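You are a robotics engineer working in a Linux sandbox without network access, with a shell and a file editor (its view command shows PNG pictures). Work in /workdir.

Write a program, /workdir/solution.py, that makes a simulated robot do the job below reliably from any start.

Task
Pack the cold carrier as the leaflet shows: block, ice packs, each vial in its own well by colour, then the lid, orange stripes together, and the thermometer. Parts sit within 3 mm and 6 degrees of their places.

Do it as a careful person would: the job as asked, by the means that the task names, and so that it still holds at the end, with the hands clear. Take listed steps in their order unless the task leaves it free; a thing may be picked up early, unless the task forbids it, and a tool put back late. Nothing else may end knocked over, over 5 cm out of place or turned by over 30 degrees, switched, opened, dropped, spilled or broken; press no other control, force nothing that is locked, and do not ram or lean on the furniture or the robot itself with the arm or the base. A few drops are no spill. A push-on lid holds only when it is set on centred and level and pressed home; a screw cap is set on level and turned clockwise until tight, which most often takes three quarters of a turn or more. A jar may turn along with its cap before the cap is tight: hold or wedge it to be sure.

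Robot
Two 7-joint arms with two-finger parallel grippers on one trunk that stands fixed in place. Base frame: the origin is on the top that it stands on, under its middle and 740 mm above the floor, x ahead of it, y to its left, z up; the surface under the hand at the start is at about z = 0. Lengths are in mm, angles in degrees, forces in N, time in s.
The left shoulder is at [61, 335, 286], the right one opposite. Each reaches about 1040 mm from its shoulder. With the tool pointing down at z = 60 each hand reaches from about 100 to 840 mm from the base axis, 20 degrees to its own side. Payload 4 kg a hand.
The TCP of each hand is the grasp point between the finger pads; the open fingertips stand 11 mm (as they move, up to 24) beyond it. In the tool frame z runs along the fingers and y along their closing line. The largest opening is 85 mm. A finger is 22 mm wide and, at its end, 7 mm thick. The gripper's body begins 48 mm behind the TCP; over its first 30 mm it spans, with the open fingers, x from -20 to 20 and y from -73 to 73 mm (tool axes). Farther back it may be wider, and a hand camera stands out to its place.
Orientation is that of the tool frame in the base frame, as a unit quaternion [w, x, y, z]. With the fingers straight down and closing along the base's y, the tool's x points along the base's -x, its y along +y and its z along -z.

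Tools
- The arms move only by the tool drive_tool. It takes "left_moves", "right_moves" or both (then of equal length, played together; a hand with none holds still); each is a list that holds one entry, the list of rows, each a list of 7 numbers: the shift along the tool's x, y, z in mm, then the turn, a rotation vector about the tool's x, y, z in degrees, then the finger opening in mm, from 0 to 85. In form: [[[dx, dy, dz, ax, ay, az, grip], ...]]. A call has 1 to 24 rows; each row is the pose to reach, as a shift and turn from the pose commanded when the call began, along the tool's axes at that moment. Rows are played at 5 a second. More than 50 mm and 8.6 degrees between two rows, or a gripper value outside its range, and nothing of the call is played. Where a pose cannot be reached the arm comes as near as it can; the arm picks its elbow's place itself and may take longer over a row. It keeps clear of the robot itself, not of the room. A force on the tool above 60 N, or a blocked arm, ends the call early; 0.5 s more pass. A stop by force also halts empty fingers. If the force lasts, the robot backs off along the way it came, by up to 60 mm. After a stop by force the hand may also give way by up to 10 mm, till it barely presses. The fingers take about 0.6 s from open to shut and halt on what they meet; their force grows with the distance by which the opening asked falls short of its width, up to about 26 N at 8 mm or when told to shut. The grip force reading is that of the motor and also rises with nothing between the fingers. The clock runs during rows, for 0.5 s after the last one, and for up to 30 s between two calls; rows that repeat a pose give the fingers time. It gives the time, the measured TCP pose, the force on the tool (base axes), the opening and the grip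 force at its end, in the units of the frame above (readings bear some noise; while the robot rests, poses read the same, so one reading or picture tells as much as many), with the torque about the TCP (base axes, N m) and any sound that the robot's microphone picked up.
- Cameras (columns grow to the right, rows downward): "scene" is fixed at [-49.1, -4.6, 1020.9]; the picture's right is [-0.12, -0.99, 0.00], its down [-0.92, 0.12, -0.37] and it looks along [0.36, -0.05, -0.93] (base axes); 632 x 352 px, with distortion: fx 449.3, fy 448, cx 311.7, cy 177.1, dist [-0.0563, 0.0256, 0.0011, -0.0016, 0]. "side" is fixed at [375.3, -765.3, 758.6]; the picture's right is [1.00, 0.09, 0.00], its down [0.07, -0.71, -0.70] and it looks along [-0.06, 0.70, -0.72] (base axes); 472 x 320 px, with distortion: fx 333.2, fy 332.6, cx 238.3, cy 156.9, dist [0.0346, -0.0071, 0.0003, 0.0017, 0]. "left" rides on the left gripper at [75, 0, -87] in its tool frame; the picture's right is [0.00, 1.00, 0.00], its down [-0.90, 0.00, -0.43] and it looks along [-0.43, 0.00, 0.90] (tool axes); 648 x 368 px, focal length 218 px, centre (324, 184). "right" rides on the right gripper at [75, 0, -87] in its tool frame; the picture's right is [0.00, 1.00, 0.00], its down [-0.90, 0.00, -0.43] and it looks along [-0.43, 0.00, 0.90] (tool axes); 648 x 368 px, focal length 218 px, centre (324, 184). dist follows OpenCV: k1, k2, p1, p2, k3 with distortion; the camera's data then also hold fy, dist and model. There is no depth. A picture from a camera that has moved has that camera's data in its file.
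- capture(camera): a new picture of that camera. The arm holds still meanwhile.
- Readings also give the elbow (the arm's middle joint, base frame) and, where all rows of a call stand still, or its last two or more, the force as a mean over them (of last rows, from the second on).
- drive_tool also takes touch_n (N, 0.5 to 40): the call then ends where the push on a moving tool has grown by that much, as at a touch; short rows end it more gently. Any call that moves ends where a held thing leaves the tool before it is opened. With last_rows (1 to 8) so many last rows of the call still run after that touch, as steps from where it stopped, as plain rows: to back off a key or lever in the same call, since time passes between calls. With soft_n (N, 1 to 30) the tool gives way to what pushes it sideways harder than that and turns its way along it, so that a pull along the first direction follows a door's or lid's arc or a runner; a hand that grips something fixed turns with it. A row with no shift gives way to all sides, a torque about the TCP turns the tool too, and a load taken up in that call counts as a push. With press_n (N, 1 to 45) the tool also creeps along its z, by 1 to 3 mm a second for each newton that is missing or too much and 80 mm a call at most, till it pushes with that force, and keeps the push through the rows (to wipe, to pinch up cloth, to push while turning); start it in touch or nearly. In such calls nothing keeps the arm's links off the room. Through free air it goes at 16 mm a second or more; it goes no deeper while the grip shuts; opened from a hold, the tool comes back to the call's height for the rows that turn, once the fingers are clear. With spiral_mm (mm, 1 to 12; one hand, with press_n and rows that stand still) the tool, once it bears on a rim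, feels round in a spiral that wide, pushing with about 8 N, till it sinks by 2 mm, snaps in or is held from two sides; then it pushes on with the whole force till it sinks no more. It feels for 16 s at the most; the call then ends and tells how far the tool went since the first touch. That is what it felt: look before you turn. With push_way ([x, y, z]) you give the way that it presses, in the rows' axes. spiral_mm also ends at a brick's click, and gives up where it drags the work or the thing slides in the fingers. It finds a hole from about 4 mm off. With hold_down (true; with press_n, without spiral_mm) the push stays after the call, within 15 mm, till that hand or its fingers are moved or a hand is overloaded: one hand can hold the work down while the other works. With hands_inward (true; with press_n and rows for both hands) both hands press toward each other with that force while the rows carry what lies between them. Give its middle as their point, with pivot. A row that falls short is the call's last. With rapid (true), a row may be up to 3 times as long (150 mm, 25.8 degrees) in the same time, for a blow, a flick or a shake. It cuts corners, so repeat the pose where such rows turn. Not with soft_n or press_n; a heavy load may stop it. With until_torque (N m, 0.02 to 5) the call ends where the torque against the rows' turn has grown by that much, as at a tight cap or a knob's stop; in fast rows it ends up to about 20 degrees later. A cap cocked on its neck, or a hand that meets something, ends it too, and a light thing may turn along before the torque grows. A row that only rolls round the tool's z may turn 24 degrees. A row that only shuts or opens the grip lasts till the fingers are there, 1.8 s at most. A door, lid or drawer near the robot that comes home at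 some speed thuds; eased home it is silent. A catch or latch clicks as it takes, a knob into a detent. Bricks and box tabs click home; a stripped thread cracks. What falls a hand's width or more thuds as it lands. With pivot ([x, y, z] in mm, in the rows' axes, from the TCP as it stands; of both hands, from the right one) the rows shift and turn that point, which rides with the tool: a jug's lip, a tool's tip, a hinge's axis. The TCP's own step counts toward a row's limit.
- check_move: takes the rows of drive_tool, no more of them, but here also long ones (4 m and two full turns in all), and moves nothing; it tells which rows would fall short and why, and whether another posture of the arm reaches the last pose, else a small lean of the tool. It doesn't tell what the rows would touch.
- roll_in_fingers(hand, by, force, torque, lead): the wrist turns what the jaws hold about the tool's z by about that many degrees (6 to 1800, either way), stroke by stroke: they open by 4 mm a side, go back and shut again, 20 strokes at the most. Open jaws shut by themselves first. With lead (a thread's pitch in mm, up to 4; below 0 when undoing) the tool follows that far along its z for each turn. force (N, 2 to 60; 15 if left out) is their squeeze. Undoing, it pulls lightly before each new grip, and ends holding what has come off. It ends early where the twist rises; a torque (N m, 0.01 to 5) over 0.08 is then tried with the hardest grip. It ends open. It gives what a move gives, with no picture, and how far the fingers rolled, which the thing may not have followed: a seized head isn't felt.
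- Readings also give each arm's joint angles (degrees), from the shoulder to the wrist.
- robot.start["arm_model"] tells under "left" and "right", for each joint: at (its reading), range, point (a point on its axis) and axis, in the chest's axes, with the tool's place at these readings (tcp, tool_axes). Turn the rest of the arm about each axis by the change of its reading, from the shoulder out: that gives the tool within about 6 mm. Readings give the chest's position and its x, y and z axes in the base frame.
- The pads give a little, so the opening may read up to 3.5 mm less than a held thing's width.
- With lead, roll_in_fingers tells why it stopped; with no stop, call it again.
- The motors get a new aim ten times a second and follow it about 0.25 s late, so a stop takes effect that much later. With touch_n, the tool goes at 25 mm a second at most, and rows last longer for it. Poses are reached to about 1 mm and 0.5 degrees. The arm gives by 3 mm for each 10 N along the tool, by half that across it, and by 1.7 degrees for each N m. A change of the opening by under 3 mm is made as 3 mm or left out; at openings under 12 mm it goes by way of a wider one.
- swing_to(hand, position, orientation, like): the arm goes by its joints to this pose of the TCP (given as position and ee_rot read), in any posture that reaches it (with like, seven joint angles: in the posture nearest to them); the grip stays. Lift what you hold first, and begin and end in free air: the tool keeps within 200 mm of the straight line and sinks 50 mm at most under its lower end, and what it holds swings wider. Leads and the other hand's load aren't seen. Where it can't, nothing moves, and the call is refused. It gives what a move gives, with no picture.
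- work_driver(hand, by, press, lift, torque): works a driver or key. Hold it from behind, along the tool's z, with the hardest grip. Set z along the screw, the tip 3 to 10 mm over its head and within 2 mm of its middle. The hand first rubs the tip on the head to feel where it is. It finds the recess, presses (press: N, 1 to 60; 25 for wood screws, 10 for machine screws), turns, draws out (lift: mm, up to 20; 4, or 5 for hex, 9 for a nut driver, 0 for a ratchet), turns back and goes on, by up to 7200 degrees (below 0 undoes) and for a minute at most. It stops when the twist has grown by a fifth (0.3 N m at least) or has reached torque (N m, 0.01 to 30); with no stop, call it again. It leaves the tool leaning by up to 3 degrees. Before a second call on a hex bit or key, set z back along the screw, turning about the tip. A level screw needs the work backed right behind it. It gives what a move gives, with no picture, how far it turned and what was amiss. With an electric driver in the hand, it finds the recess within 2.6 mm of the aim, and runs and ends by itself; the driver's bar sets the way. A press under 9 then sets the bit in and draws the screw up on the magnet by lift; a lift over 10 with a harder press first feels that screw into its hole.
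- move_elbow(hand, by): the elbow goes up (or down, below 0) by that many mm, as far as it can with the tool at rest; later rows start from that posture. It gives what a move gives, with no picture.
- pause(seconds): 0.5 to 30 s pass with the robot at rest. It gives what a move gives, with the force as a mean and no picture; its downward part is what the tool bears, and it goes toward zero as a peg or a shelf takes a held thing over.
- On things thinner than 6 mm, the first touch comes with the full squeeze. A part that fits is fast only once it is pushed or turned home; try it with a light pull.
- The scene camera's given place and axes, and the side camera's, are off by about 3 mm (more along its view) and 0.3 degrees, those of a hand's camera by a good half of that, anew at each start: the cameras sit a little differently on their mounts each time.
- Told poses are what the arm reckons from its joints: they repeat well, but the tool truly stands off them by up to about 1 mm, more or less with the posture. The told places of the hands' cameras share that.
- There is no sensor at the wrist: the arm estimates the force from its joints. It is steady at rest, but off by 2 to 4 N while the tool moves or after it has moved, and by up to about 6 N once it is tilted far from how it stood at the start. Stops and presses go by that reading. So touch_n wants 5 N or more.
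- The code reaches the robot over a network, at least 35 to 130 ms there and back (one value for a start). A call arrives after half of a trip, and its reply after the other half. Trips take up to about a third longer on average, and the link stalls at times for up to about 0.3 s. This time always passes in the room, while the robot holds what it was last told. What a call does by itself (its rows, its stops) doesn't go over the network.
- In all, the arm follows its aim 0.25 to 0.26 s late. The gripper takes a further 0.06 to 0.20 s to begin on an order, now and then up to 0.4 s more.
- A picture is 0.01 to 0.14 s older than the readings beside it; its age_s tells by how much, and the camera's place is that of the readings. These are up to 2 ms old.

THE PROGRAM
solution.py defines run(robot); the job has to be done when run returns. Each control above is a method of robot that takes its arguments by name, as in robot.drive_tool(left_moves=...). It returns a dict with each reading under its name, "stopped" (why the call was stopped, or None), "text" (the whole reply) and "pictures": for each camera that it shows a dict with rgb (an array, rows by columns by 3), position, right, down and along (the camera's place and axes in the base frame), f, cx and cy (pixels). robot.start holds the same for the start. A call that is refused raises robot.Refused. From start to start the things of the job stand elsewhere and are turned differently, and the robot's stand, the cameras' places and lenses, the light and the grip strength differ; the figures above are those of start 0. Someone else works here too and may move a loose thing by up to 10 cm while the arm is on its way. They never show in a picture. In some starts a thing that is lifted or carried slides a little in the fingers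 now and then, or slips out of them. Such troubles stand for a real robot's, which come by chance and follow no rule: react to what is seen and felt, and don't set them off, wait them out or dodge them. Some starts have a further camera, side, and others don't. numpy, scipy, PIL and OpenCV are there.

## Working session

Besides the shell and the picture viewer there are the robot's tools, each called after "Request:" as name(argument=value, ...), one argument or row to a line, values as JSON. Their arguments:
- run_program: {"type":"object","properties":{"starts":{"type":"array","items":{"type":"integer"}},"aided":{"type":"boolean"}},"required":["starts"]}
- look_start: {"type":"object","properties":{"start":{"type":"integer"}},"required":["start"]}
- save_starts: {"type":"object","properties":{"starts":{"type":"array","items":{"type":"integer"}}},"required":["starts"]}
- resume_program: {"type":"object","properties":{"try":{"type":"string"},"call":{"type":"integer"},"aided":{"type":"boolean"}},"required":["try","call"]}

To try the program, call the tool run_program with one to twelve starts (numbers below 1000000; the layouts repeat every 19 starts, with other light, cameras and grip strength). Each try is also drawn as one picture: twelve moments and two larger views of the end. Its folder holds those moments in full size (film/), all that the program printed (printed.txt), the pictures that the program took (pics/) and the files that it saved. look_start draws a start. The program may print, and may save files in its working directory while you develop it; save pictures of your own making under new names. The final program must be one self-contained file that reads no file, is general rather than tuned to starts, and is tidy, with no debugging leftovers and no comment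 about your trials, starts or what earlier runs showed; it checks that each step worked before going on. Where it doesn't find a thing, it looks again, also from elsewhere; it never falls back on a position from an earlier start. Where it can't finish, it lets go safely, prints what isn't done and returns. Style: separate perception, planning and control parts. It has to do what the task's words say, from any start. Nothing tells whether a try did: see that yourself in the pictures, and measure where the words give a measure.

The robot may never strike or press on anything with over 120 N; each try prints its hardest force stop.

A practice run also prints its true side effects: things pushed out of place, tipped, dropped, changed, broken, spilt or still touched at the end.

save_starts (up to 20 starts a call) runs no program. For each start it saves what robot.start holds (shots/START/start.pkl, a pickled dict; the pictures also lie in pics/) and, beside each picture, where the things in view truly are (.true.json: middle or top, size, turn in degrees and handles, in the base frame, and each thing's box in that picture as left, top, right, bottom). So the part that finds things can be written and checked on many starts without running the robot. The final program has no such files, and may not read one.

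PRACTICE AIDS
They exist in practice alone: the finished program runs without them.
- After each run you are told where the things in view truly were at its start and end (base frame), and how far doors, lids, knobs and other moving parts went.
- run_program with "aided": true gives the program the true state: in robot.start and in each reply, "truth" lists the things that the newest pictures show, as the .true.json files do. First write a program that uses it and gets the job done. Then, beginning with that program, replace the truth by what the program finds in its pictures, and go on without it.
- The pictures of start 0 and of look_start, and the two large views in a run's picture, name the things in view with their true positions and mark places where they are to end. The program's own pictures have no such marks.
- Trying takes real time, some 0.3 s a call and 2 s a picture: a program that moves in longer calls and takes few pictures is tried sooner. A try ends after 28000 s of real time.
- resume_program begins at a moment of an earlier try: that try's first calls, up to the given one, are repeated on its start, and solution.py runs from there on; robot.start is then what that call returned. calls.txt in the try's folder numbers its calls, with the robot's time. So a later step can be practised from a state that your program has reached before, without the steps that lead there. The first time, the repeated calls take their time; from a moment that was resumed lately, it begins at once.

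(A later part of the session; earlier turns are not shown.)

```bash
cd /workdir; cat src/d_scene.py
```

```text
# ======================================================================================
# Perception: where the things are
# ======================================================================================

TABLE = (50, 680, -620, 720)  # the area in which things may stand, as (x0, x1, y0, y1)
TABLE_WIDTH = 1280            # with the leaflet in its middle
FREE = (20, 20, 20, 20, 20, 20)
LEVEL = (20, 20, 10, 0.1, 0.1, 20)
ON_TABLE = (20, 20, 1, 0.1, 0.1, 20)
RESTING = (20, 20, 0.15, 0.1, 0.1, 20)


def around(point, reach):
    """The part of the table within reach of a point."""
    return (max(point[0] - reach, TABLE[0] - 60), point[0] + reach,
            point[1] - reach, point[1] + reach)


def about_middle(shape, pose, rotation):
    """The pose after a turn, given in the base frame's axes, about the shape's middle."""
    middle = carry(pose, shape.middle)
    return shift(*middle) @ rotation @ shift(*-middle) @ pose


def levelled(shape, pose):
    """The pose laid flat on the face that it nearly rests on; None if it clearly leans."""
    faces = np.vstack([np.eye(3), -np.eye(3)])
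    if shape.round:
        faces = np.array([[0, 0, 1], [0, 0, -1], unit(pose[2, :3] * [1, 1, 0])])
    up = pose[:3, :3] @ faces[(faces @ pose[2, :3]).argmax()]
    if up[2] < np.cos(np.radians(14)):
        return None
    return about_middle(shape, pose, turn(*np.degrees(np.cross(up, [0, 0, 1]))))


def appearance(shape, pose):
    """The shape whose edges are to be looked for at that pose."""
    if shape is ICE_PACK and 45 < tilt(pose) < 135:
        return CLOSE_UPS[shape]
    if shape is BLOCK and tilt(pose) > 70:
        return BLANK_BLOCK
    return DIAL if shape is THERMOMETER and tilt(pose) < 14 else shape


def end_for_end(shape, pose):
    return pose @ shift(*shape.middle) @ turn(x=180) @ shift(*-shape.middle)


def wells_up(pose, views, others):
    """A block's pose with z toward the face that shows wells, or away from one that shows none."""
    def evidence(option):
        edges, _, length = judge(BLOCK_WELLS, option, views, others)
        return (edges - 0.2) * length

    return max(pose, end_for_end(BLOCK, pose), key=evidence)


def cap_end_up(pose, views, others):
    """A lying vial's pose with z toward the cap, which is the end that looks like the label."""
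    shape = VIALS["white"]
    bands = spots([0], [0], (3.5, 6, 8, 19, 25, 31, 42, 44, 46.5))
    contrast = np.zeros((2, 2))
    for view in views:
        points = carry(pose, bands)
        aside = np.cross(np.cross(pose[:3, 2], view.eye - points), pose[:3, 2])
        points += 6 * unit(aside)
        shown = (view.shows(points) & ~view.hidden(points, others)).reshape(3, 3)
        seen = np.log(view.colours(view.rgb, points) + 5).reshape(3, 3, 3)
        if shown.any(axis=1).all():
            low, label, high = (band[part].mean(axis=0) for band, part in zip(seen, shown))
            contrast += [[norm(low - label), 1], [norm(high - label), 1]]
    return pose if contrast[0, 0] >= contrast[1, 0] else end_for_end(shape, pose)


def read_dial(pose, views):
    """The thermometer's pose, centred on its dark hub and turned as its red needle tells; None
    if the face isn't seen."""
    angles = np.radians(np.arange(360))
    rays = np.column_stack([np.cos(angles), np.sin(angles), np.zeros(360)])
    face = spots(*[np.arange(-4, 4.1, 0.2)] * 2, [HUB_HEIGHT])
    hubs, redness = [], []
    for view in views:
        sight = view.eye - carry(pose, face.mean(axis=0))
        if (unit(sight) @ pose[:3, 2] < 0.5 or norm(sight) > 260
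                or not view.shows(carry(pose, face.mean(axis=0) + 10 * rays)).all()):
            continue
        dark = -view.colours(view.channels, carry(pose, face))[:, 0]
        weights = np.maximum(dark - np.percentile(dark, 96), 0) + 1e-6
        hubs.append(weights @ face / weights.sum())
        for radius in np.arange(3.5, 9.1, 0.5):
            seen = view.colours(view.channels, carry(pose, hubs[-1] + radius * rays))
            seen = seen[:, 1] - 0.5 * seen[:, 0]
            redness.append(seen - median_filter(seen, 75, mode="wrap"))
    if not hubs or np.mean(redness, axis=0).max() < 5:
        return None
    peak = np.mean(redness, axis=0)
    peak = np.maximum(peak - 0.6 * peak.max(), 0) * (rays @ rays[peak.argmax()] > 0.95)
    return pose @ shift(*np.mean(hubs, axis=0)[:2]) @ turn(z=heading(peak @ rays) - NEEDLE_ANGLE)


def measure_load(load, views, opening, down):
    """The pose of a thing in the fingers, from views in the tool's frame; None if not seen.

    The pads fix it along their closing line. It can only turn about that line and slide on them,
    most likely in the direction down, and it may have done so just before the last view.
    """
    shape = CLOSE_UPS.get(load.shape, load.shape)
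    pinch = np.array([0, 0, fingertip(opening) - 6])
    pivot = carry(inv(load.pose), pinch)
    down = unit(down * [1, 0, 1])
    across = np.cross([0, 1, 0], down)
    freedom = np.append(np.abs(down) + [0.1, 0.3, 0.1], [0.1, 0.8, 0.1])

    def oddness(aside, sunk, angle):
        return (np.minimum(0.025 * aside ** 2, 0.12) + np.maximum(0.002 * sunk, -0.01 * sunk)
                + np.minimum(0.007 * np.abs(angle), 0.12))

    expected = judge(shape, load.pose, views[-1:], [])[2]

    def support(pose, view):
        edges, colour, length = judge(shape, pose, [view], [], held=True)
        return edges * min(1, colour + 0.25) * min(1, (length + 20) / (expected + 1))

    def rate(guess):
        pose = fit(shape, guess, views[-1:], [], freedom, (2.5, 2, 1.5, 1.5), pivot)
        slid = carry(pose, pivot) - pinch
        earlier = max(support(pose, views[0]), support(load.pose, views[0]))
        return ((support(pose, views[-1]) + earlier) / 2
                - oddness(slid @ across, slid @ down, apart(pose, load.pose)[1]), pose)

    moves = spots(np.arange(-6, 6.1, 1.5), np.arange(-4.5, 15.1, 1.5), np.arange(-40, 41, 2.5))
    slides = np.tile(np.eye(4), (len(moves), 1, 1))
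    slides[:, :3, :3] = Rotation.from_rotvec(moves[:, 2:] * [0, 1, 0], degrees=True).as_matrix()
    slides[:, :3, 3] = pinch + moves[:, :2] @ [across, down]
    slides = slides @ shift(*-pinch) @ load.pose
    scores = rate_edges(shape, slides, views[-1:], 1.5) - oddness(*moves.T)
    rated = [rate(guess) for guess in (load.pose, *best_apart(slides, scores, 10, 2, shape)[0])]
    score, pose = max(rated, key=lambda pair: pair[0])
    return pose if score > 0.12 else None


class Scene:
    """Where the things are, as far as the pictures have shown it."""

    def __init__(self):
        shapes = {"base": BASE, "leaflet": LEAFLET, "lid": LID, "first board": BOARD,
                  "second board": BOARD, "basket": BASKET, "block": BLOCK,
                  "first ice pack": ICE_PACK, "second ice pack": ICE_PACK}
        shapes.update({f"{colour} vial": shape for colour, shape in VIALS.items()
                       if colour != "white"})
        shapes.update({"thermometer": THERMOMETER, "white vial": VIALS["white"]})
        self.things = {name: Thing(name, shape) for name, shape in shapes.items()}
        self.holes = []  # places where a board has, or may have, a hole

    def known(self, *left_out):
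        left_out += sum((thing.parts for thing in left_out), ())
        return [thing for thing in self.things.values()
                if thing.pose is not None and thing not in left_out]

    def missing(self):
        return [thing for thing in self.things.values() if thing.pose is None]

    def wall(self):
        """How far ahead the wall behind the leaflet stands."""
        leaflet = self.things["leaflet"].pose
        return 700 if leaflet is None else leaflet[0, 3] + 170

    def seat(self, name):
        """The pose in which a part is to end, from that of the part that takes it."""
        seat, support, _ = STEPS[name]
        carrier, holder = self.things["base"].pose, self.things[support]
        if support in STEPS and holder.pose is not None:
            options = [holder.pose @ turned @ inv(STEPS[support].seat)
                       for turned in symmetries(holder.shape)]
            carrier = min(options, key=lambda option: apart(option, carrier)[1])
        return carrier @ seat

    def is_seated(self, name):
        """Whether a part sits all the way down in its own hole."""
        thing, support = self.things[name], STEPS[name].support
        if thing.pose is None or (support in STEPS and not self.is_seated(support)):
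            return False
        seat, top = self.seat(name), np.array([0, 0, thing.shape.height])
        pose = min((thing.pose @ turned for turned in symmetries(thing.shape)),
                   key=lambda pose: apart(pose, seat)[1])
        off = carry(pose, top) - carry(seat, top)
        return (norm(off[:2]) < 5 and abs(off[2]) < 2.8
                and apart(pose, seat)[1] < (16 if thing.shape.round else 5))

    def needle_error(self):
        """How far the thermometer is turned from the way that the leaflet shows."""
        turned = inv(self.seat("thermometer")) @ self.things["thermometer"].pose
        return heading(turned[:, 0])

    def is_done(self, name):
        thing = self.things[name]
        return (thing.confirmed and self.is_seated(name)
                and not (thing.turn_known and abs(self.needle_error()) > 3))

    def ground(self, places, thing):
        """The height of what a thing would rest on at each place."""
        heights = np.zeros(len(places))
        for other in self.known(thing):
            if other.shape.reach > max(50, 0.9 * thing.shape.reach) and tilt(other.pose) < 10:
                own = carry(inv(other.pose), places)
                for solid in other.shape.solids:
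                    own[:, 2] = solid.middle[2]
                    over = (solid.distance(own) < 0) & (solid.half[:2].min() > 20)
                    heights = np.maximum(heights, over * (other.pose[2, 3] + solid.top))
        return heights

    def way_to_rest(self, thing, pose):
        """How far a level pose is above the nearest height at which the thing can rest there."""
        shape, middle = thing.shape, carry(pose, thing.shape.middle)
        ground = self.ground(middle[None], thing)[0]
        if 45 < tilt(pose) < 135:
            return carry(pose, shape.skin)[:, 2].min() - ground
        feet = [ground] + [ground - sink for sink in shape.sinks if ground > 10]
        if thing.name in STEPS and self.in_carrier(middle):
            feet.append(self.seat(thing.name)[2, 3])
        return min(middle[2] - shape.middle[2] - np.array(feet), key=abs)

    def places(self, thing, views, area, step):
        """Points a step apart on the surfaces of the area, where the thing might be."""
        shape = thing.shape
        places = spots(np.arange(area[0], area[1] + step, step),
                       np.arange(area[2], area[3] + step, step), [0])
        leaflet = self.things["leaflet"].pose
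        aside = 0 if leaflet is None else np.abs(places[:, 1] - leaflet[1, 3])
        places = places[(places[:, 0] < self.wall() - 20) & (aside < TABLE_WIDTH / 2)]
        for twin in self.known(thing):
            if twin.shape is shape:
                places = places[norm(places[:, :2] - twin.middle[:2], axis=1) > 0.9 * shape.girth]
        for place in thing.refuted:
            places = places[norm(places[:, :2] - place[:2], axis=1) > 30]
        if thing.name in STEPS:
            seated = thing.name == "lid" and self.is_seated("lid")
            places[:, 2] = thing.pose[2, 3] if seated else self.ground(places, thing)
        if shape.reach < 80:
            busy = rate_places(shape, places + [0, 0, 15], views)
            places = places[busy >= 0.4 * busy.max(initial=0)]
        return places

    def guesses(self, thing, tilts, places, step):
        """The poses in which the thing rests with one of the tilts at one of the places."""
        if thing.shape is LEAFLET:
            rests = np.array([turn(z=yaw) @ LEAFLET_STANCE for yaw in range(-12, 13, 4)])
        else:
            rests = stances(thing.shape, tilts, step)
        stacks = []
        for rest, sink in itertools.product(rests, (*thing.shape.sinks, None)):
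            standing = (places[:, 2] + rest[2, 3] > 10) & (rest[2, 2] > 0.99)
            chosen = places[~standing] if sink is None else places[standing] - [0, 0, sink]
            stacks.append(np.tile(rest.astype(np.float32), (len(chosen), 1, 1)))
            stacks[-1][:, :3, 3] += chosen
        return np.vstack(stacks)

    def fits(self, thing, guess, views):
        """Fits the thing freely and as resting level; gives each pose with its head start."""
        shape, others = appearance(thing.shape, guess), self.known(thing)
        if len(thing.shape.rests) == 1:
            return [(0, fit(shape, guess, views, others, ON_TABLE))]
        free = guess if shape is DIAL else fit(shape, guess, views, others, FREE)
        if thing.shape is BLOCK and wells_up(free, views, others) is not free:
            free = guess = fit(shape, end_for_end(shape, free), views, others, FREE, (2, 1.5, 1.5))
        flats = [levelled(shape, pose) for pose in (free, guess)]
        flats = [flat for flat in flats if flat is not None]
        if not flats:
            return [(0, free)]
        shape = appearance(shape, flats[0])
        level = fit(shape, flats[0], views, others, LEVEL, (3, 2, 1.5, 1.5))
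        sink = self.way_to_rest(thing, level)
        if shape.reach < 50 and sink < 7:
            level = fit(shape, shift(z=-sink) @ level, views, others, RESTING, (3, 2, 1.5, 1.5))
        if thing.shape is THERMOMETER and abs(free[2, 2]) > 0.9:  # its mirroring side feigns a lean
            return [(0.08, level)]
        return [(0, free), (0.08 if tilt(level) > 45 else 0.03, level)]

    def rate(self, thing, guess, views, bare):
        """Fits the thing from a guess; gives how well the pictures bear it out, and the pose.

        A small thing outside the carrier has to be mostly in sight. If it has no vivid colour, it
        also has to stand out from its surroundings, and to show in the bare views, which lack the
        edges of all other things.
        """
        shape, others, rated = thing.shape, self.known(thing), []
        drab = shape.reach < 50 and not any(colour in HUES for colour, _ in shape.patches)
        for bonus, pose in self.fits(thing, guess, views):
            edges, colour, _ = judge(appearance(shape, pose), pose, views, others)
            if shape.reach < 80 and not self.in_carrier(carry(pose, shape.middle)):
                if drab:
                    edges = (edges + judge(appearance(shape, pose), pose, bare, others)[0]) / 2
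                    edges -= 2 * max(0, clutter(shape, pose, bare, others) - 0.04)
                edges *= min(1, exposure(shape, pose, views, others) / 0.6)
            score = (edges + bonus) * min(1, colour + 0.25) * self.has_room(thing, pose)
            rated.append((score, pose))
        return max(rated, key=lambda pair: pair[0])

    def in_carrier(self, point):
        base, half = self.things["base"].pose, BASE.solids[0].half
        return base is not None and (np.abs(carry(inv(base), point)) < half)[:2].all()

    def has_room(self, thing, pose):
        """Whether the thing can have that pose without being in the table or in another thing."""
        shape = thing.shape
        if shape is LEAFLET:
            return True
        skin, middle = carry(pose, shape.skin), carry(pose, shape.middle)
        top = skin[skin[:, 2] > skin[:, 2].max() - 3]
        for other in self.known(thing):
            alike = abs(other.shape.reach - shape.reach) < 5
            if alike and norm(other.middle - middle) < 0.8 * shape.girth:
                return False
            if other.shape.reach > shape.reach + 10:
                own = carry(inv(other.pose), top)
                gaps = np.min([solid.distance(own) for solid in other.shape.solids], axis=0)
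                if gaps.min() < -5 or gaps.max() < 6:
                    return False
        inside = shape.reach < 50 and self.in_carrier(middle)
        return skin[:, 2].min() > (self.seat(thing.name)[2, 3] if inside else 0) - 5

    def find(self, thing, views, area, hints=()):
        """Looks for the thing in the area and at the hinted poses; tells if it was found."""
        shape = thing.shape
        others = self.known(thing)
        for view in views:
            view.maps.clear()
        bare = [view.without(others) for view in views]
        step = np.clip(round(shape.reach / 6), 5, 20)
        rated = [(1.1 * score, pose) for score, pose in
                 (self.rate(thing, hint, views, bare) for hint in hints)]
        if area and thing.name in STEPS and self.things["base"].pose is not None:
            x, y = self.seat(thing.name)[:2, 3]
            if area[0] < x < area[1] and area[2] < y < area[3]:
                rated.append(self.rate(thing, self.seat(thing.name), views, bare))
        places = self.places(thing, bare, area, step) if area else ()
        for tilts in shape.rests if len(places) else ():
            freedom = (ON_TABLE if len(shape.rests) == 1 else
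                       LEVEL if tilts is shape.rests[0] else FREE)
            guesses = self.guesses(thing, tilts, places, step)
            found = search(appearance(shape, turn(*tilts[-1])), guesses, bare, step, freedom)
            rated += [self.rate(thing, pose, views, bare) for pose in found]
            if max(score for score, _ in rated) > shape.sure:
                break
        score, pose = max(rated, key=lambda pair: pair[0], default=(0, None))
        if score < 0.7 * shape.sure:
            return False
        if shape in VIALS.values() and tilt(pose) > 25:
            pose = cap_end_up(pose, views, others)
        if shape.round and 3 < tilt(pose) < 177:
            pose = pose @ turn(z=heading(pose[2]))
        needle = read_dial(pose, views) if shape is THERMOMETER and tilt(pose) < 60 else None
        thing.pose, thing.turn_known = pose if needle is None else needle, needle is not None
        thing.confirmed, thing.doubtful = True, score < shape.sure
        return True

    def lose(self, thing):
        thing.last_place, thing.pose = thing.middle, None

    def refute(self, thing):
        """Notes that a thing is not where it seemed to be. A place that is doubtful, or where it
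        has been lost before, is left out of the next searches."""
        again = thing.last_place is not None and norm(thing.last_place - thing.middle) < 30
        if thing.doubtful or again:
            thing.refuted.append(thing.middle)
        self.lose(thing)

    def follow_carrier(self, views):
        """Finds the carrier again, with all that is in it; tells if it was found."""
        base = self.things["base"]
        riders = (base, *(self.things[name] for name in STEPS if self.is_seated(name)))
        lead = self.things["lid"] if self.is_seated("lid") else base
        if lead is base and all(self.is_seated(f"{colour} vial") for colour in WELLS):
            lead = Thing("packed carrier", PACKED, base.pose, parts=riders)
        before = lead.pose
        if not self.find(lead, views, around(lead.middle, 120), [before]):
            return False
        if apart(lead.pose, before)[1] > 90:  # it looks much the same from either end
            self.find(lead, views, None, [lead.pose @ turn(z=180)])
        if apart(lead.pose, before)[1] > 90:
            lead.pose = lead.pose @ turn(z=180)
        for thing in riders:
            if thing is not lead:
                thing.pose = lead.pose @ inv(before) @ thing.pose
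        return True

    def refine_block(self, views):
        """Measures where the seated block lies within the play of its pocket."""
        block = self.things["block"]
        vials = [name for name in STEPS if STEPS[name].support == "block" and self.is_seated(name)]
        pose = fit(BLOCK, self.seat("block"), views, self.known(block), (1, 1, 1, 0.1, 0.1, 1))
        block.pose = pose if max(apart(pose, self.seat("block"))) < 2.5 else self.seat("block")
        for name in vials:
            self.things[name].pose = self.seat(name)

    def review(self, views, *left_out):
        """Notes which of the other parts in the views have been moved."""
        for thing in self.known(*left_out):
            if thing.name not in STEPS or self.is_seated(thing.name):
                continue
            others = self.known(thing)
            if judge(thing.shape, thing.pose, views, others)[2] < 6 * thing.shape.reach:
                continue
            bare = [view.without(others) for view in views]
            if self.rate(thing, thing.pose, views, bare)[0] < 0.5 * thing.shape.sure:
                before = thing.pose
                if self.find(thing, views, around(thing.middle, 120)) and thing.doubtful:
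                    thing.pose = before

    def find_missing(self, views):
        for thing in self.missing():
            if self.find(thing, views, TABLE) and thing.shape is BOARD:
                self._tell_boards_apart(views)
            if thing.shape is ICE_PACK and thing.pose is not None:
                self.holes += list(carry(thing.pose, spots([0], (-20, 20), [0])))

    def _tell_boards_apart(self, views):
        """Gives the holes and the post to the board, and the end of it, that shows them best."""
        boards = [thing for thing in self.known() if thing.shape is BOARD]
        if len(boards) == 2:
            options = [(board, board.pose @ turn(z=yaw)) for board in boards for yaw in (0, 180)]
            board, pose = max(options, key=lambda option: judge(
                VIAL_HOLES, option[1], views, self.known(option[0]))[0])
            board.shape, board.pose = VIAL_BOARD, pose
            self.holes += [carry(pose, hole.middle) for hole, _ in VIAL_BOARD.marks]
```

```bash
cd /workdir; cat dev/f.sh; dev/f.sh runs/045_start306 '565,660p' 230 1; cat dev/debug_tail.py
```

```text
sed -n "$2" /workdir/runs/$1/log.txt | grep -v '^  #[0-9]* [0-9]*s [lr] n[0-9]* ([^)]*) g[1-9][0-9]* w[0-9.]* F\[[^]]*\] j\[[^]]*\] *$' | grep -v "touch_n': [79]} *$" | grep -v "^== \(recover\|carry_out\|inspect\|let_go\)" | sed "s/ {'hand.*//" | if [ -z "$4" ]; then sed 's/ j\[[^]]*\]//'; else cat; fi | cut -c1-${3:-170}


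# ---------------------------------------------------------------- debugging (not in the final file)
import pickle as _pk, time as _time, traceback as _tb
_G = dict(n=0, t=0.0, truth=[], rec=[], log=None, cap=None, cpu=0.0)
_ONLY = []
_CLS = {"packed carrier": "cold carrier base", "base": "cold carrier base", "block": "cold block", "lid": "cold carrier lid", "thermometer": "dial thermometer"}


def _log(*a):
    print(*a, file=_G["log"], flush=True)


def _d(T):
    return '(%.1f,%.1f,%.1f l%.0f y%.0f)' % (*T[:3, 3], np.degrees(np.arccos(np.clip(-T[2, 2], -1, 1))), heading(-T[:, 0]))


def _vs_truth(name, shape, pose):
    m = carry(pose, (BASE if shape is PACKED else shape).middle)
    s = '[%.1f,%.1f,%.1f t%.1f y%.1f]' % (*m, tilt(pose), heading(pose[:, 0]))
    cls = _CLS.get(name, "frozen vial" if "vial" in name else "ice pack" if "ice" in name else None)
    c = [t for t in _G["truth"] if t["name"] == cls and "centre" in t]
    if c:
        t = min(c, key=lambda t: norm(m - t["centre"]))
        e = m - t["centre"]
        s += ' err(%.1f,%.1f,%.1f) true t%s y%s' % (*e, t.get("tilt"), t.get("yaw"))
    return s


class _Spy:
    def __init__(self, robot):
        self.robot, self.start, self.Refused = robot, robot.start, robot.Refused

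    def __getattr__(self, name):
        f = getattr(self.robot, name)

        def call(**k):
            if name == "drive_tool" and _G.get("count") is not None and "touch_n" not in k and "press_n" not in k:
                key = [a for a in k if "moves" in a][0]
                rows = k[key][0]
                if _G["count"] < len(rows):
                    rows = [list(r) for r in rows[:_G["count"] + 2]]
                    rows += [list(rows[-1])]
                    for r in rows[max(0, _G["count"] - 1):]:
                        r[6] = min(85, _G["dropw"] + 12)
                    _G["count"] = None
                    _log('## FORCED DROP')
                    call(**{key: [rows]})
                    return call(**{key: [[[0, 0, 0, 0, 0, 0, 0]]]})
                _G["count"] -= len(rows)
            _G["n"] += 1
            try:
                r = f(**k)
            except self.Refused as e:
                _log('  #%d %s REFUSED %s' % (_G["n"], name, str(e)[:200]))
                raise
            if r.get("truth") is not None:
                _G["truth"] = r["truth"]
            if name == "capture":
                _G["cap"] = (_G["n"], k["camera"])
            elif name == "check_move":
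                if "fall short" in r["text"]:
                    _log('  #%d check: %s' % (_G["n"], r["text"][:260].replace("\n", " ")))
            else:
                h = k.get("hand") or ("left" if "left_moves" in k else "right")
                rows = k.get(h + "_moves", [[[0] * 7]])[0]
                w, x, y, z = r[h + "_ee_rot"]
                T = shift(*r[h + "_position"]); T[:3, :3] = Rotation.from_quat([x, y, z, w]).as_matrix()
                opts = {a: b for a, b in k.items() if "moves" not in a and a != "push_way"}
                known = ("time_s", "stopped", "text", "pictures", "truth", "chest", "left joints", "right joints")
                extra = {a: b for a, b in r.items() if not a.startswith(("left_", "right_") + known)}
                _G["t"] = r["time_s"]
                _log('  #%d %.0fs %s%s n%d %s g%.0f w%.1f F%s j%s %s%s%s' % (
                    _G["n"], r["time_s"], h[0], '' if name == 'drive_tool' else ' ' + name, len(rows), _d(T), rows[-1][6], r[h + "_gripper_width"],
                    np.round(r[h + "_ft_force"]).astype(int).tolist(), np.round(r[h + "_joint angles"]).astype(int).tolist(),
                    opts or '', ' STOP ' + str(r["stopped"]).replace('the force on the tool changed by as much as was asked','touch').split('; the commanded')[0].replace('stopped in ','')[:160] if r["stopped"] else '', ' ' + str(extra)[:300] if extra else ''))
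            return r
        return call


def _wrap(cls, name, after=None, before=None):
    f = getattr(cls, name)

    def g(*a, **k):
        memo = before(*a, **k) if before else None
        r = f(*a, **k)
        if after:
            after(r, memo, *a, **k)
        return r
    setattr(cls, name, g)


def _desc(views):
    return [dict(cap=v.cap, camera=v.camera, opening=v.opening_, distance=v.distance, load=getattr(v, "load_", None)) for v in views]


def _state(scene):
    return {n: (None if t.pose is None else t.pose.copy(), t.shape is VIAL_BOARD, t.turn_known, t.doubtful, list(t.refuted)) for n, t in scene.things.items()}


def _view_init(r, memo, self, picture, camera, opening):
    self.cap, self.opening_ = picture.get("cap"), opening


def _past(r, memo, self, load):
    r.load_ = (load.name, load.pose)


def _pic(r, memo, self):
    r[0]["cap"] = _G["cap"]


def _find_before(self, thing, views, area, hints=()):
    _G["rec"].append(dict(kind="find", n=_G["n"], name=thing.name, state=_state(self), views=_desc(views), area=area, hints=list(hints), truth=_G["truth"]))
    _G["rated"] = []
    return _time.process_time()


def _rate(r, memo, self, thing, guess, views, bare):
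    _G.setdefault("rated", []).append(r)


def _find(r, memo, self, thing, views, area, hints=()):
    R = sorted(_G["rated"], key=lambda p: -p[0])
    best = R[0]
    other = max([s for s, p in R if norm(carry(p, thing.shape.middle) - carry(best[1], thing.shape.middle)) > 5] or [0])
    hint = _G["rated"][0][0] if hints else 0
    _log('find[%d] %s %s %.2f/%.2f hint %.2f %s %s%s %.1fs' % (
        len(_G["rec"]) - 1, thing.name, 'ok' if r else 'NOT FOUND', best[0], other, hint, _vs_truth(thing.name, thing.shape, thing.pose if r else best[1]),
        'DOUBT ' if r and thing.doubtful else '', 'needle %.1f' % self.needle_error() if r and thing.turn_known else '', _time.process_time() - memo))


def _block(r, memo, self, views):
    _log('block', _vs_truth("block", BLOCK, self.things["block"].pose), 'vs seat %.2f %.2f' % apart(self.things["block"].pose, self.seat("block")))


_measure_load = measure_load


def measure_load(load, views, opening, down):
    _G["rec"].append(dict(kind="load", n=_G["n"], name=load.name, pose=load.pose, views=_desc(views), opening=opening, truth=_G["truth"], tool=_G["tool"]))
    t = _time.process_time()
    pose = _measure_load(load, views, opening, down)
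    sc = [(0 if p is None else judge(CLOSE_UPS.get(load.shape, load.shape), p, views[-1:], [], held=True)[0],) for p in (load.pose, pose)]
    if pose is None:
        _log('load[%d] NOT SEEN %.2f %.2f' % (len(_G["rec"]) - 1, sc[0][0], sc[1][0]))
    else:
        _log('load[%d] kept %.2f slid %.2f foot moved %s turn %s %s %.1fs' % (len(_G["rec"]) - 1, sc[0][0], sc[1][0], np.round(pose[:3, 3] - load.pose[:3, 3], 1),
             np.round(rotation_vector(pose @ inv(load.pose)), 1), _vs_truth(load.name, load.shape, _G["tool"] @ pose), _time.process_time() - t))
    return pose


def _look(r, memo, self):
    _G["tool"] = r[1]


def _say(label):
    def before(self, *a, **k):
        _log('== %s %s' % (label, ' '.join(x.name if isinstance(x, Thing) else x.hand if isinstance(x, Arm) else
             'c%.0f pick%s place%s o%d/%d' % (x.cost, _d(x.pick), _d(x.place), x.opening, x.release) if isinstance(x, Transfer) else '' for x in a)))
    return before


def _lined(r, memo, self, *a):
    _log('   place', _d(r.place))


def _mishap_init(self, *a):
    Exception.__init__(self, *a)
    _log('!! MISHAP', *a)


def _picked(r, memo, self, arm, thing, transfer):
    _G["count"] = None
    if _DROP and thing.name not in _G.setdefault("dropped", []):
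        _G["dropped"].append(thing.name)
        if _G["rng"].uniform() < (_DROP if "vial" not in thing.name else 0.6 * _DROP):
            _G["count"], _G["dropw"] = int(_G["rng"].integers(3, 20)), transfer.grasp.width


_DROP = 0
_run = run


def run(robot):
    _G["log"] = open("log.txt", "w")
    _G["truth"] = robot.start.get("truth") or []
    _wrap(View, "__init__", _view_init); _wrap(View, "past", _past); _wrap(Arm, "take_picture", _pic); _wrap(Arm, "look", _look)
    _wrap(Scene, "find", _find, _find_before); _wrap(Scene, "rate", _rate); _wrap(Scene, "refine_block", _block)
    for n in ("carry_out", "push", "pick", "insert", "set_down", "let_go", "verify", "recover", "seek", "inspect", "leave"):
        _wrap(Packer, n, None, _say(n))
    _wrap(Packer, "line_up", _lined); _wrap(Packer, "pick", _picked)
    _G["rng"] = np.random.default_rng()
    Mishap.__init__ = _mishap_init
    if _ONLY:
        _undone = Packer.undone
        Packer.undone = lambda self: [n for n in _undone(self) if n in _ONLY]
    try:
        _run(_Spy(robot))
    except BaseException:
        _log(_tb.format_exc())
        print(_tb.format_exc()[-600:])
    finally:
        _pk.dump(_G["rec"], open("rec.pkl", "wb"))
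        print("calls", _G["n"], "time", _G["t"], "cpu %.0f" % _time.process_time())sed: can't read /workdir/runs/runs/045_start306/log.txt: No such file or directory
```

```bash
cd /workdir; sed -n 545,650p runs/045_start306/log.txt | cut -c1-260
```

```text
find[85] packed carrier ok 0.54/0.10 hint 0.54 [394.2,221.0,25.2 t0.2 y1.4] err(0.2,-1.0,-0.8) true t0 y1.0  0.9s
   place (394.5,220.7,137.8 l0 y-179)
  #625 811s l n16 (395.6,221.4,161.7 l0 y-178) g0 w16.0 F[1, 0, 0] j[13, 18, -6, 116, 2, 47, -22] {'touch_n': 7}
  #626 812s l n5 (395.1,221.4,152.1 l0 y-178) g0 w16.0 F[1, 0, -1] j[13, 18, -6, 117, 3, 44, -23] {'touch_n': 7}
  #627 814s l n9 (395.0,221.6,139.3 l0 y-178) g0 w16.0 F[-1, 0, -1] j[14, 20, -6, 118, 3, 42, -23] {'touch_n': 7} STOP row 7 (left hand): touch
  #628 816s l n6 (395.1,221.6,139.3 l0 y-178) g0 w16.0 F[-5, 1, 18] j[14, 20, -6, 118, 3, 42, -23] {'press_n': 20}
  #629 818s l n6 (394.9,221.2,139.3 l0 y-178) g0 w16.0 F[0, 0, 2] j[14, 20, -6, 118, 3, 42, -23] {'press_n': 4}
== let_go left 
  #630 819s l n1 (394.7,221.2,139.3 l0 y-178) g30 w30.4 F[0, -1, 0] j[14, 20, -6, 118, 3, 42, -23] 
  #631 821s l n4 (395.0,221.2,187.6 l0 y-178) g30 w30.4 F[1, -1, -1] j[13, 15, -6, 114, 2, 51, -22] 
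== verify left lid
  #633 822s l n4 (395.0,221.0,207.9 l0 y-179) g60 w60.5 F[1, -2, -2] j[13, 13, -6, 112, 2, 55, -21] 
  #636 823s l n3 (392.1,291.4,207.6 l0 y-178) g60 w60.5 F[1, -1, 0] j[4, 11, -3, 115, 1, 54, -9] 
find[86] lid ok 0.75/0.00 hint 0.75 [394.0,220.3,87.5 t0.1 y1.5] err(-0.0,-0.7,-1.5) true t0 y2.0  0.1s
== carry_out thermometer
  #639 841s l n12 (331.4,560.2,321.4 l0 y180) g60 w60.5 F[0, -1, 0] j[-23, 7, 20, 97, -2, 77, 43] 
== inspect right thermometer 
  #641 846s r n20 (459.9,-279.0,118.7 l0 y90) g54 w54.0 F[1, -2, 0] j[-32, 44, -63, 109, -133, -57, 38] 
  #644 847s r n3 (389.3,-280.1,118.9 l0 y90) g54 w54.0 F[0, -1, -1] j[-37, 37, -66, 122, -134, -51, 33] 
find[87] thermometer ok 0.59/0.25 hint 0.58 [388.7,-278.9,24.2 t180.0 y2.2] err(-1.3,-0.9,0.2) true t180 y44.0  1.2s
== pick right thermometer c311 pick(400.3,-281.5,26.1 l45 y167) place(401.3,-81.3,41.5 l45 y-45) o54/46
  #647 863s r n23 (400.3,-280.7,50.1 l45 y167) g54 w54.0 F[-1, 0, -1] j[-32, 85, -76, 82, -137, -100, 120] 
  #648 864s r n1 (400.8,-281.9,51.2 l45 y167) g54 w54.0 F[-1, 0, -1] j[-32, 84, -76, 82, -137, -100, 120] 
  #649 866s r n6 (401.0,-282.0,37.9 l45 y167) g54 w54.0 F[0, 0, -1] j[-32, 86, -76, 82, -136, -100, 120] {'touch_n': 9}
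  #650 867s r n6 (400.7,-281.3,25.5 l45 y167) g54 w54.0 F[0, 0, -2] j[-32, 86, -75, 82, -135, -99, 121] {'touch_n': 9}
  #651 868s r n1 (400.7,-281.3,25.5 l45 y167) g0 w31.1 F[0, 0, -2] j[-32, 86, -75, 82, -135, -99, 121] 
== set_down right c311 pick(400.3,-281.5,26.1 l45 y167) place(401.3,-81.3,41.5 l45 y-45) o54/46
  #652 check: right hand would fall short: row 11, 12, 13, 14, 15, 16 (row 11: joint 6, 7 at its end (1 is at the shoulder); short by 14.0 mm and 12.0 degrees; another posture of the arm reaches the last pose)
  #653 check: right hand would fall short: row 12, 13, 14, 15, 16, 17 (row 12: joint 6, 7 at its end (1 is at the shoulder); short by 18.0 mm and 15.0 degrees; another posture of the arm reaches the last pose)
  #655 870s r n5 (400.5,-281.0,96.0 l45 y167) g0 w31.1 F[-1, -1, -2] j[-32, 80, -78, 82, -140, -103, 119] 
  #657 872s r n5 (400.6,-281.9,166.0 l45 y167) g0 w31.1 F[0, 0, -1] j[-32, 74, -82, 80, -146, -108, 117] 
## FORCED DROP
  #659 874s r n3 (400.4,-281.8,200.9 l45 y167) g44 w44.5 F[0, -1, -2] j[-32, 71, -83, 78, -149, -111, 116]  {'heard': 'thud'}
  #660 875s r n1 (400.4,-282.0,200.7 l45 y167) g0 w0.0 F[0, -1, -2] j[-32, 71, -83, 78, -149, -111, 117] 
!! MISHAP the thermometer has slipped
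== recover 
== carry_out thermometer
== seek thermometer
  #662 878s r n11 (333.6,-349.4,190.1 l0 y-180) g85 w85.1 F[1, 0, 0] j[-61, 55, -108, 124, -128, -84, 114] 
  #665 879s r n4 (444.2,-349.1,189.2 l0 y-180) g85 w85.1 F[1, -1, 0] j[-50, 60, -98, 107, -121, -88, 122] 
  #668 881s r n5 (443.4,-208.8,189.6 l0 y180) g85 w85.1 F[0, -2, -1] j[-29, 56, -92, 104, -124, -84, 107] 
  #671 882s r n4 (333.6,-209.7,190.0 l0 y-180) g85 w85.1 F[2, -1, 0] j[-34, 49, -100, 121, -130, -77, 94] 
find[88] thermometer ok 0.54/0.23 hint 0.00 [412.8,-291.0,24.2 t180.0 y0.3] err(-0.2,-1.0,0.2) true t180 y43.0  2.2s
== inspect right thermometer 
  #674 902s r n17 (483.4,-290.8,119.1 l0 y90) g54 w54.4 F[1, -1, 0] j[-34, 48, -66, 105, -130, -62, 39] 
  #677 903s r n3 (413.1,-291.3,118.3 l0 y90) g54 w54.4 F[1, -1, 0] j[-39, 43, -70, 118, -130, -56, 33] 
find[89] thermometer ok 0.56/0.31 hint 0.56 [413.2,-291.5,24.2 t180.0 y0.3] err(0.2,-1.5,0.2) true t180 y43.0  1.5s
== pick right thermometer c311 pick(424.7,-294.5,26.1 l45 y165) place(401.3,-81.3,41.5 l45 y-45) o54/46
  #680 920s r n23 (425.0,-294.0,51.0 l45 y165) g54 w54.4 F[-1, -1, -2] j[-32, 84, -75, 76, -137, -102, 123] 
  #681 921s r n6 (425.0,-294.8,38.1 l45 y165) g54 w54.4 F[0, -1, -2] j[-32, 85, -75, 76, -136, -102, 123] {'touch_n': 9}
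  #682 923s r n6 (424.6,-294.7,25.5 l45 y165) g54 w54.4 F[-1, 0, -2] j[-32, 86, -74, 76, -135, -101, 124] {'touch_n': 9}
  #683 924s r n1 (424.6,-294.9,25.7 l45 y165) g0 w31.7 F[0, -1, -1] j[-31, 87, -74, 76, -135, -101, 124] 
== set_down right c311 pick(424.7,-294.5,26.1 l45 y165) place(401.3,-81.3,41.5 l45 y-45) o54/46
  #684 check: right hand would fall short: row 11, 12, 13, 14, 15, 16 (row 11: joint 6, 7 at its end (1 is at the shoulder); short by 17.0 mm and 14.0 degrees; another posture of the arm reaches the last pose)
  #685 check: right hand would fall short: row 11, 12, 13, 14, 15, 16, 17 (row 11: joint 6, 7 at its end (1 is at the shoulder); short by 4.0 mm and 4.0 degrees; another posture of the arm reaches the last pose)
  #687 926s r n5 (425.1,-294.6,95.5 l45 y165) g0 w31.7 F[0, -2, -2] j[-32, 80, -77, 76, -140, -106, 122] 
  #689 928s r n5 (424.9,-294.7,165.5 l45 y165) g0 w31.7 F[0, 0, -2] j[-32, 74, -80, 74, -146, -111, 120] 
  #691 930s r n5 (424.8,-294.6,236.1 l45 y165) g0 w31.7 F[0, -1, -2] j[-31, 69, -83, 69, -151, -117, 118] 
  #693 931s r n5 (384.3,-335.4,275.6 l45 y165) g0 w31.7 F[0, 0, -2] j[-39, 62, -82, 76, -156, -118, 122] 
  #694 933s r n5 (383.1,-335.4,325.9 l45 y165) g0 w31.7 F[-1, 0, -2] j[-28, 40, -41, 71, -175, -118, 150]  {'right hand out of reach, approached as far as the arm can': 'row 3 (row 3: joint 5, 6 at its end (1 is at the shoulder); short by 5.0 mm and 0.0 degree
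  #695 swing_to REFUSED it found no way there; nothing moved
!! MISHAP a swing was refused: it found no way there; nothing moved
== recover 
== set_down right c58 pick(382.9,-335.4,326.2 l45 y165) place(260.0,-491.7,25.5 l45 y90) o0/45
  #696 934s r n3 (383.2,-335.4,325.6 l45 y165) g0 w31.7 F[0, 0, -2] j[-28, 40, -42, 71, -175, -118, 150]  {'right hand out of reach, approached as far as the arm can': 'row 1 (row 1: joint 5, 6 at its end (1 is at the shoulder); short by 12.0 mm and 0.0 degree
  #697 swing_to REFUSED it found no way there; nothing moved
!! MISHAP a swing was refused: it found no way there; nothing moved
== set_down right c59 pick(383.0,-335.4,325.9 l45 y165) place(263.0,-491.3,25.5 l45 y105) o0/45
  #698 935s r n3 (383.2,-335.5,325.6 l45 y166) g0 w31.7 F[0, 0, -1] j[-28, 40, -42, 71, -175, -118, 150]  {'right hand out of reach, approached as far as the arm can': 'row 1 (row 1: joint 5, 6 at its end (1 is at the shoulder); short by 12.0 mm and 0.0 degree
  #699 swing_to REFUSED it found no way there; nothing moved
!! MISHAP a swing was refused: it found no way there; nothing moved
== set_down right c59 pick(383.0,-335.5,325.9 l45 y166) place(265.9,-490.1,25.5 l45 y120) o0/45
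  #700 937s r n3 (383.2,-335.4,325.5 l45 y166) g0 w31.7 F[0, 0, -2] j[-28, 40, -42, 71, -175, -118, 150]  {'right hand out of reach, approached as far as the arm can': 'row 1 (row 1: joint 5, 6 at its end (1 is at the shoulder); short by 12.0 mm and 0.0 degree
  #701 swing_to REFUSED it found no way there; nothing moved
!! MISHAP a swing was refused: it found no way there; nothing moved
== set_down right c0 pick(383.0,-335.4,325.8 l45 y166) place(380.0,-340.0,37.5 l0 y180) o31/51
  #702 938s r n3 (383.2,-335.4,325.5 l45 y166) g0 w31.7 F[0, 0, -2] j[-28, 40, -42, 71, -175, -118, 150]  {'right hand out of reach, approached as far as the arm can': 'row 1 (row 1: joint 5, 6 at its end (1 is at the shoulder); short by 12.0 mm and 0.0 degree
  #703 swing_to REFUSED it found no way there; nothing moved
!! MISHAP a swing was refused: it found no way there; nothing moved
== set_down right c0 pick(383.0,-335.4,325.8 l45 y166) place(380.0,-340.0,37.5 l0 y90) o31/51
  #704 939s r n3 (383.2,-335.4,325.5 l45 y166) g0 w31.7 F[0, 0, -1] j[-28, 40, -42, 71, -175, -118, 150]  {'right hand out of reach, approached as far as the arm can': 'row 1 (row 1: joint 5, 6 at its end (1 is at the shoulder); short by 12.0 mm and 0.0 degree
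  #705 swing_to REFUSED it found no way there; nothing moved
!! MISHAP a swing was refused: it found no way there; nothing moved
== set_down right c0 pick(383.0,-335.4,325.8 l45 y166) place(380.0,-340.0,37.5 l0 y-90) o31/51
  #706 941s r n3 (383.2,-335.4,325.5 l45 y166) g0 w31.7 F[0, 0, -1] j[-28, 40, -42, 71, -175, -118, 150]  {'right hand out of reach, approached as far as the arm can': 'row 1 (row 1: joint 5, 6 at its end (1 is at the shoulder); short by 12.0 mm and 0.0 degree
  #707 swing_to REFUSED it found no way there; nothing moved
!! MISHAP a swing was refused: it found no way there; nothing moved
== leave 
  #708 954s r n23 (383.9,-336.0,26.0 l45 y166) g0 w31.7 F[0, -1, 0] j[-32, 71, -48, 86, -152, -86, 142] {'touch_n': 6} STOP row 21 (right hand): touch
== let_go right 
  #709 955s r n1 (383.9,-336.0,25.9 l45 y166) g46 w45.5 F[0, -1, -1] j[-32, 71, -48, 86, -152, -86, 142] 
  #710 956s r n4 (383.3,-335.9,75.9 l45 y166) g46 w45.5 F[0, -2, -2] j[-33, 66, -51, 86, -155, -90, 141] 
  #712 961s r n23 (328.5,-558.8,320.7 l0 y180) g46 w45.5 F[2, -1, 0] j[-94, 46, -107, 96, -136, -98, 167] 
```

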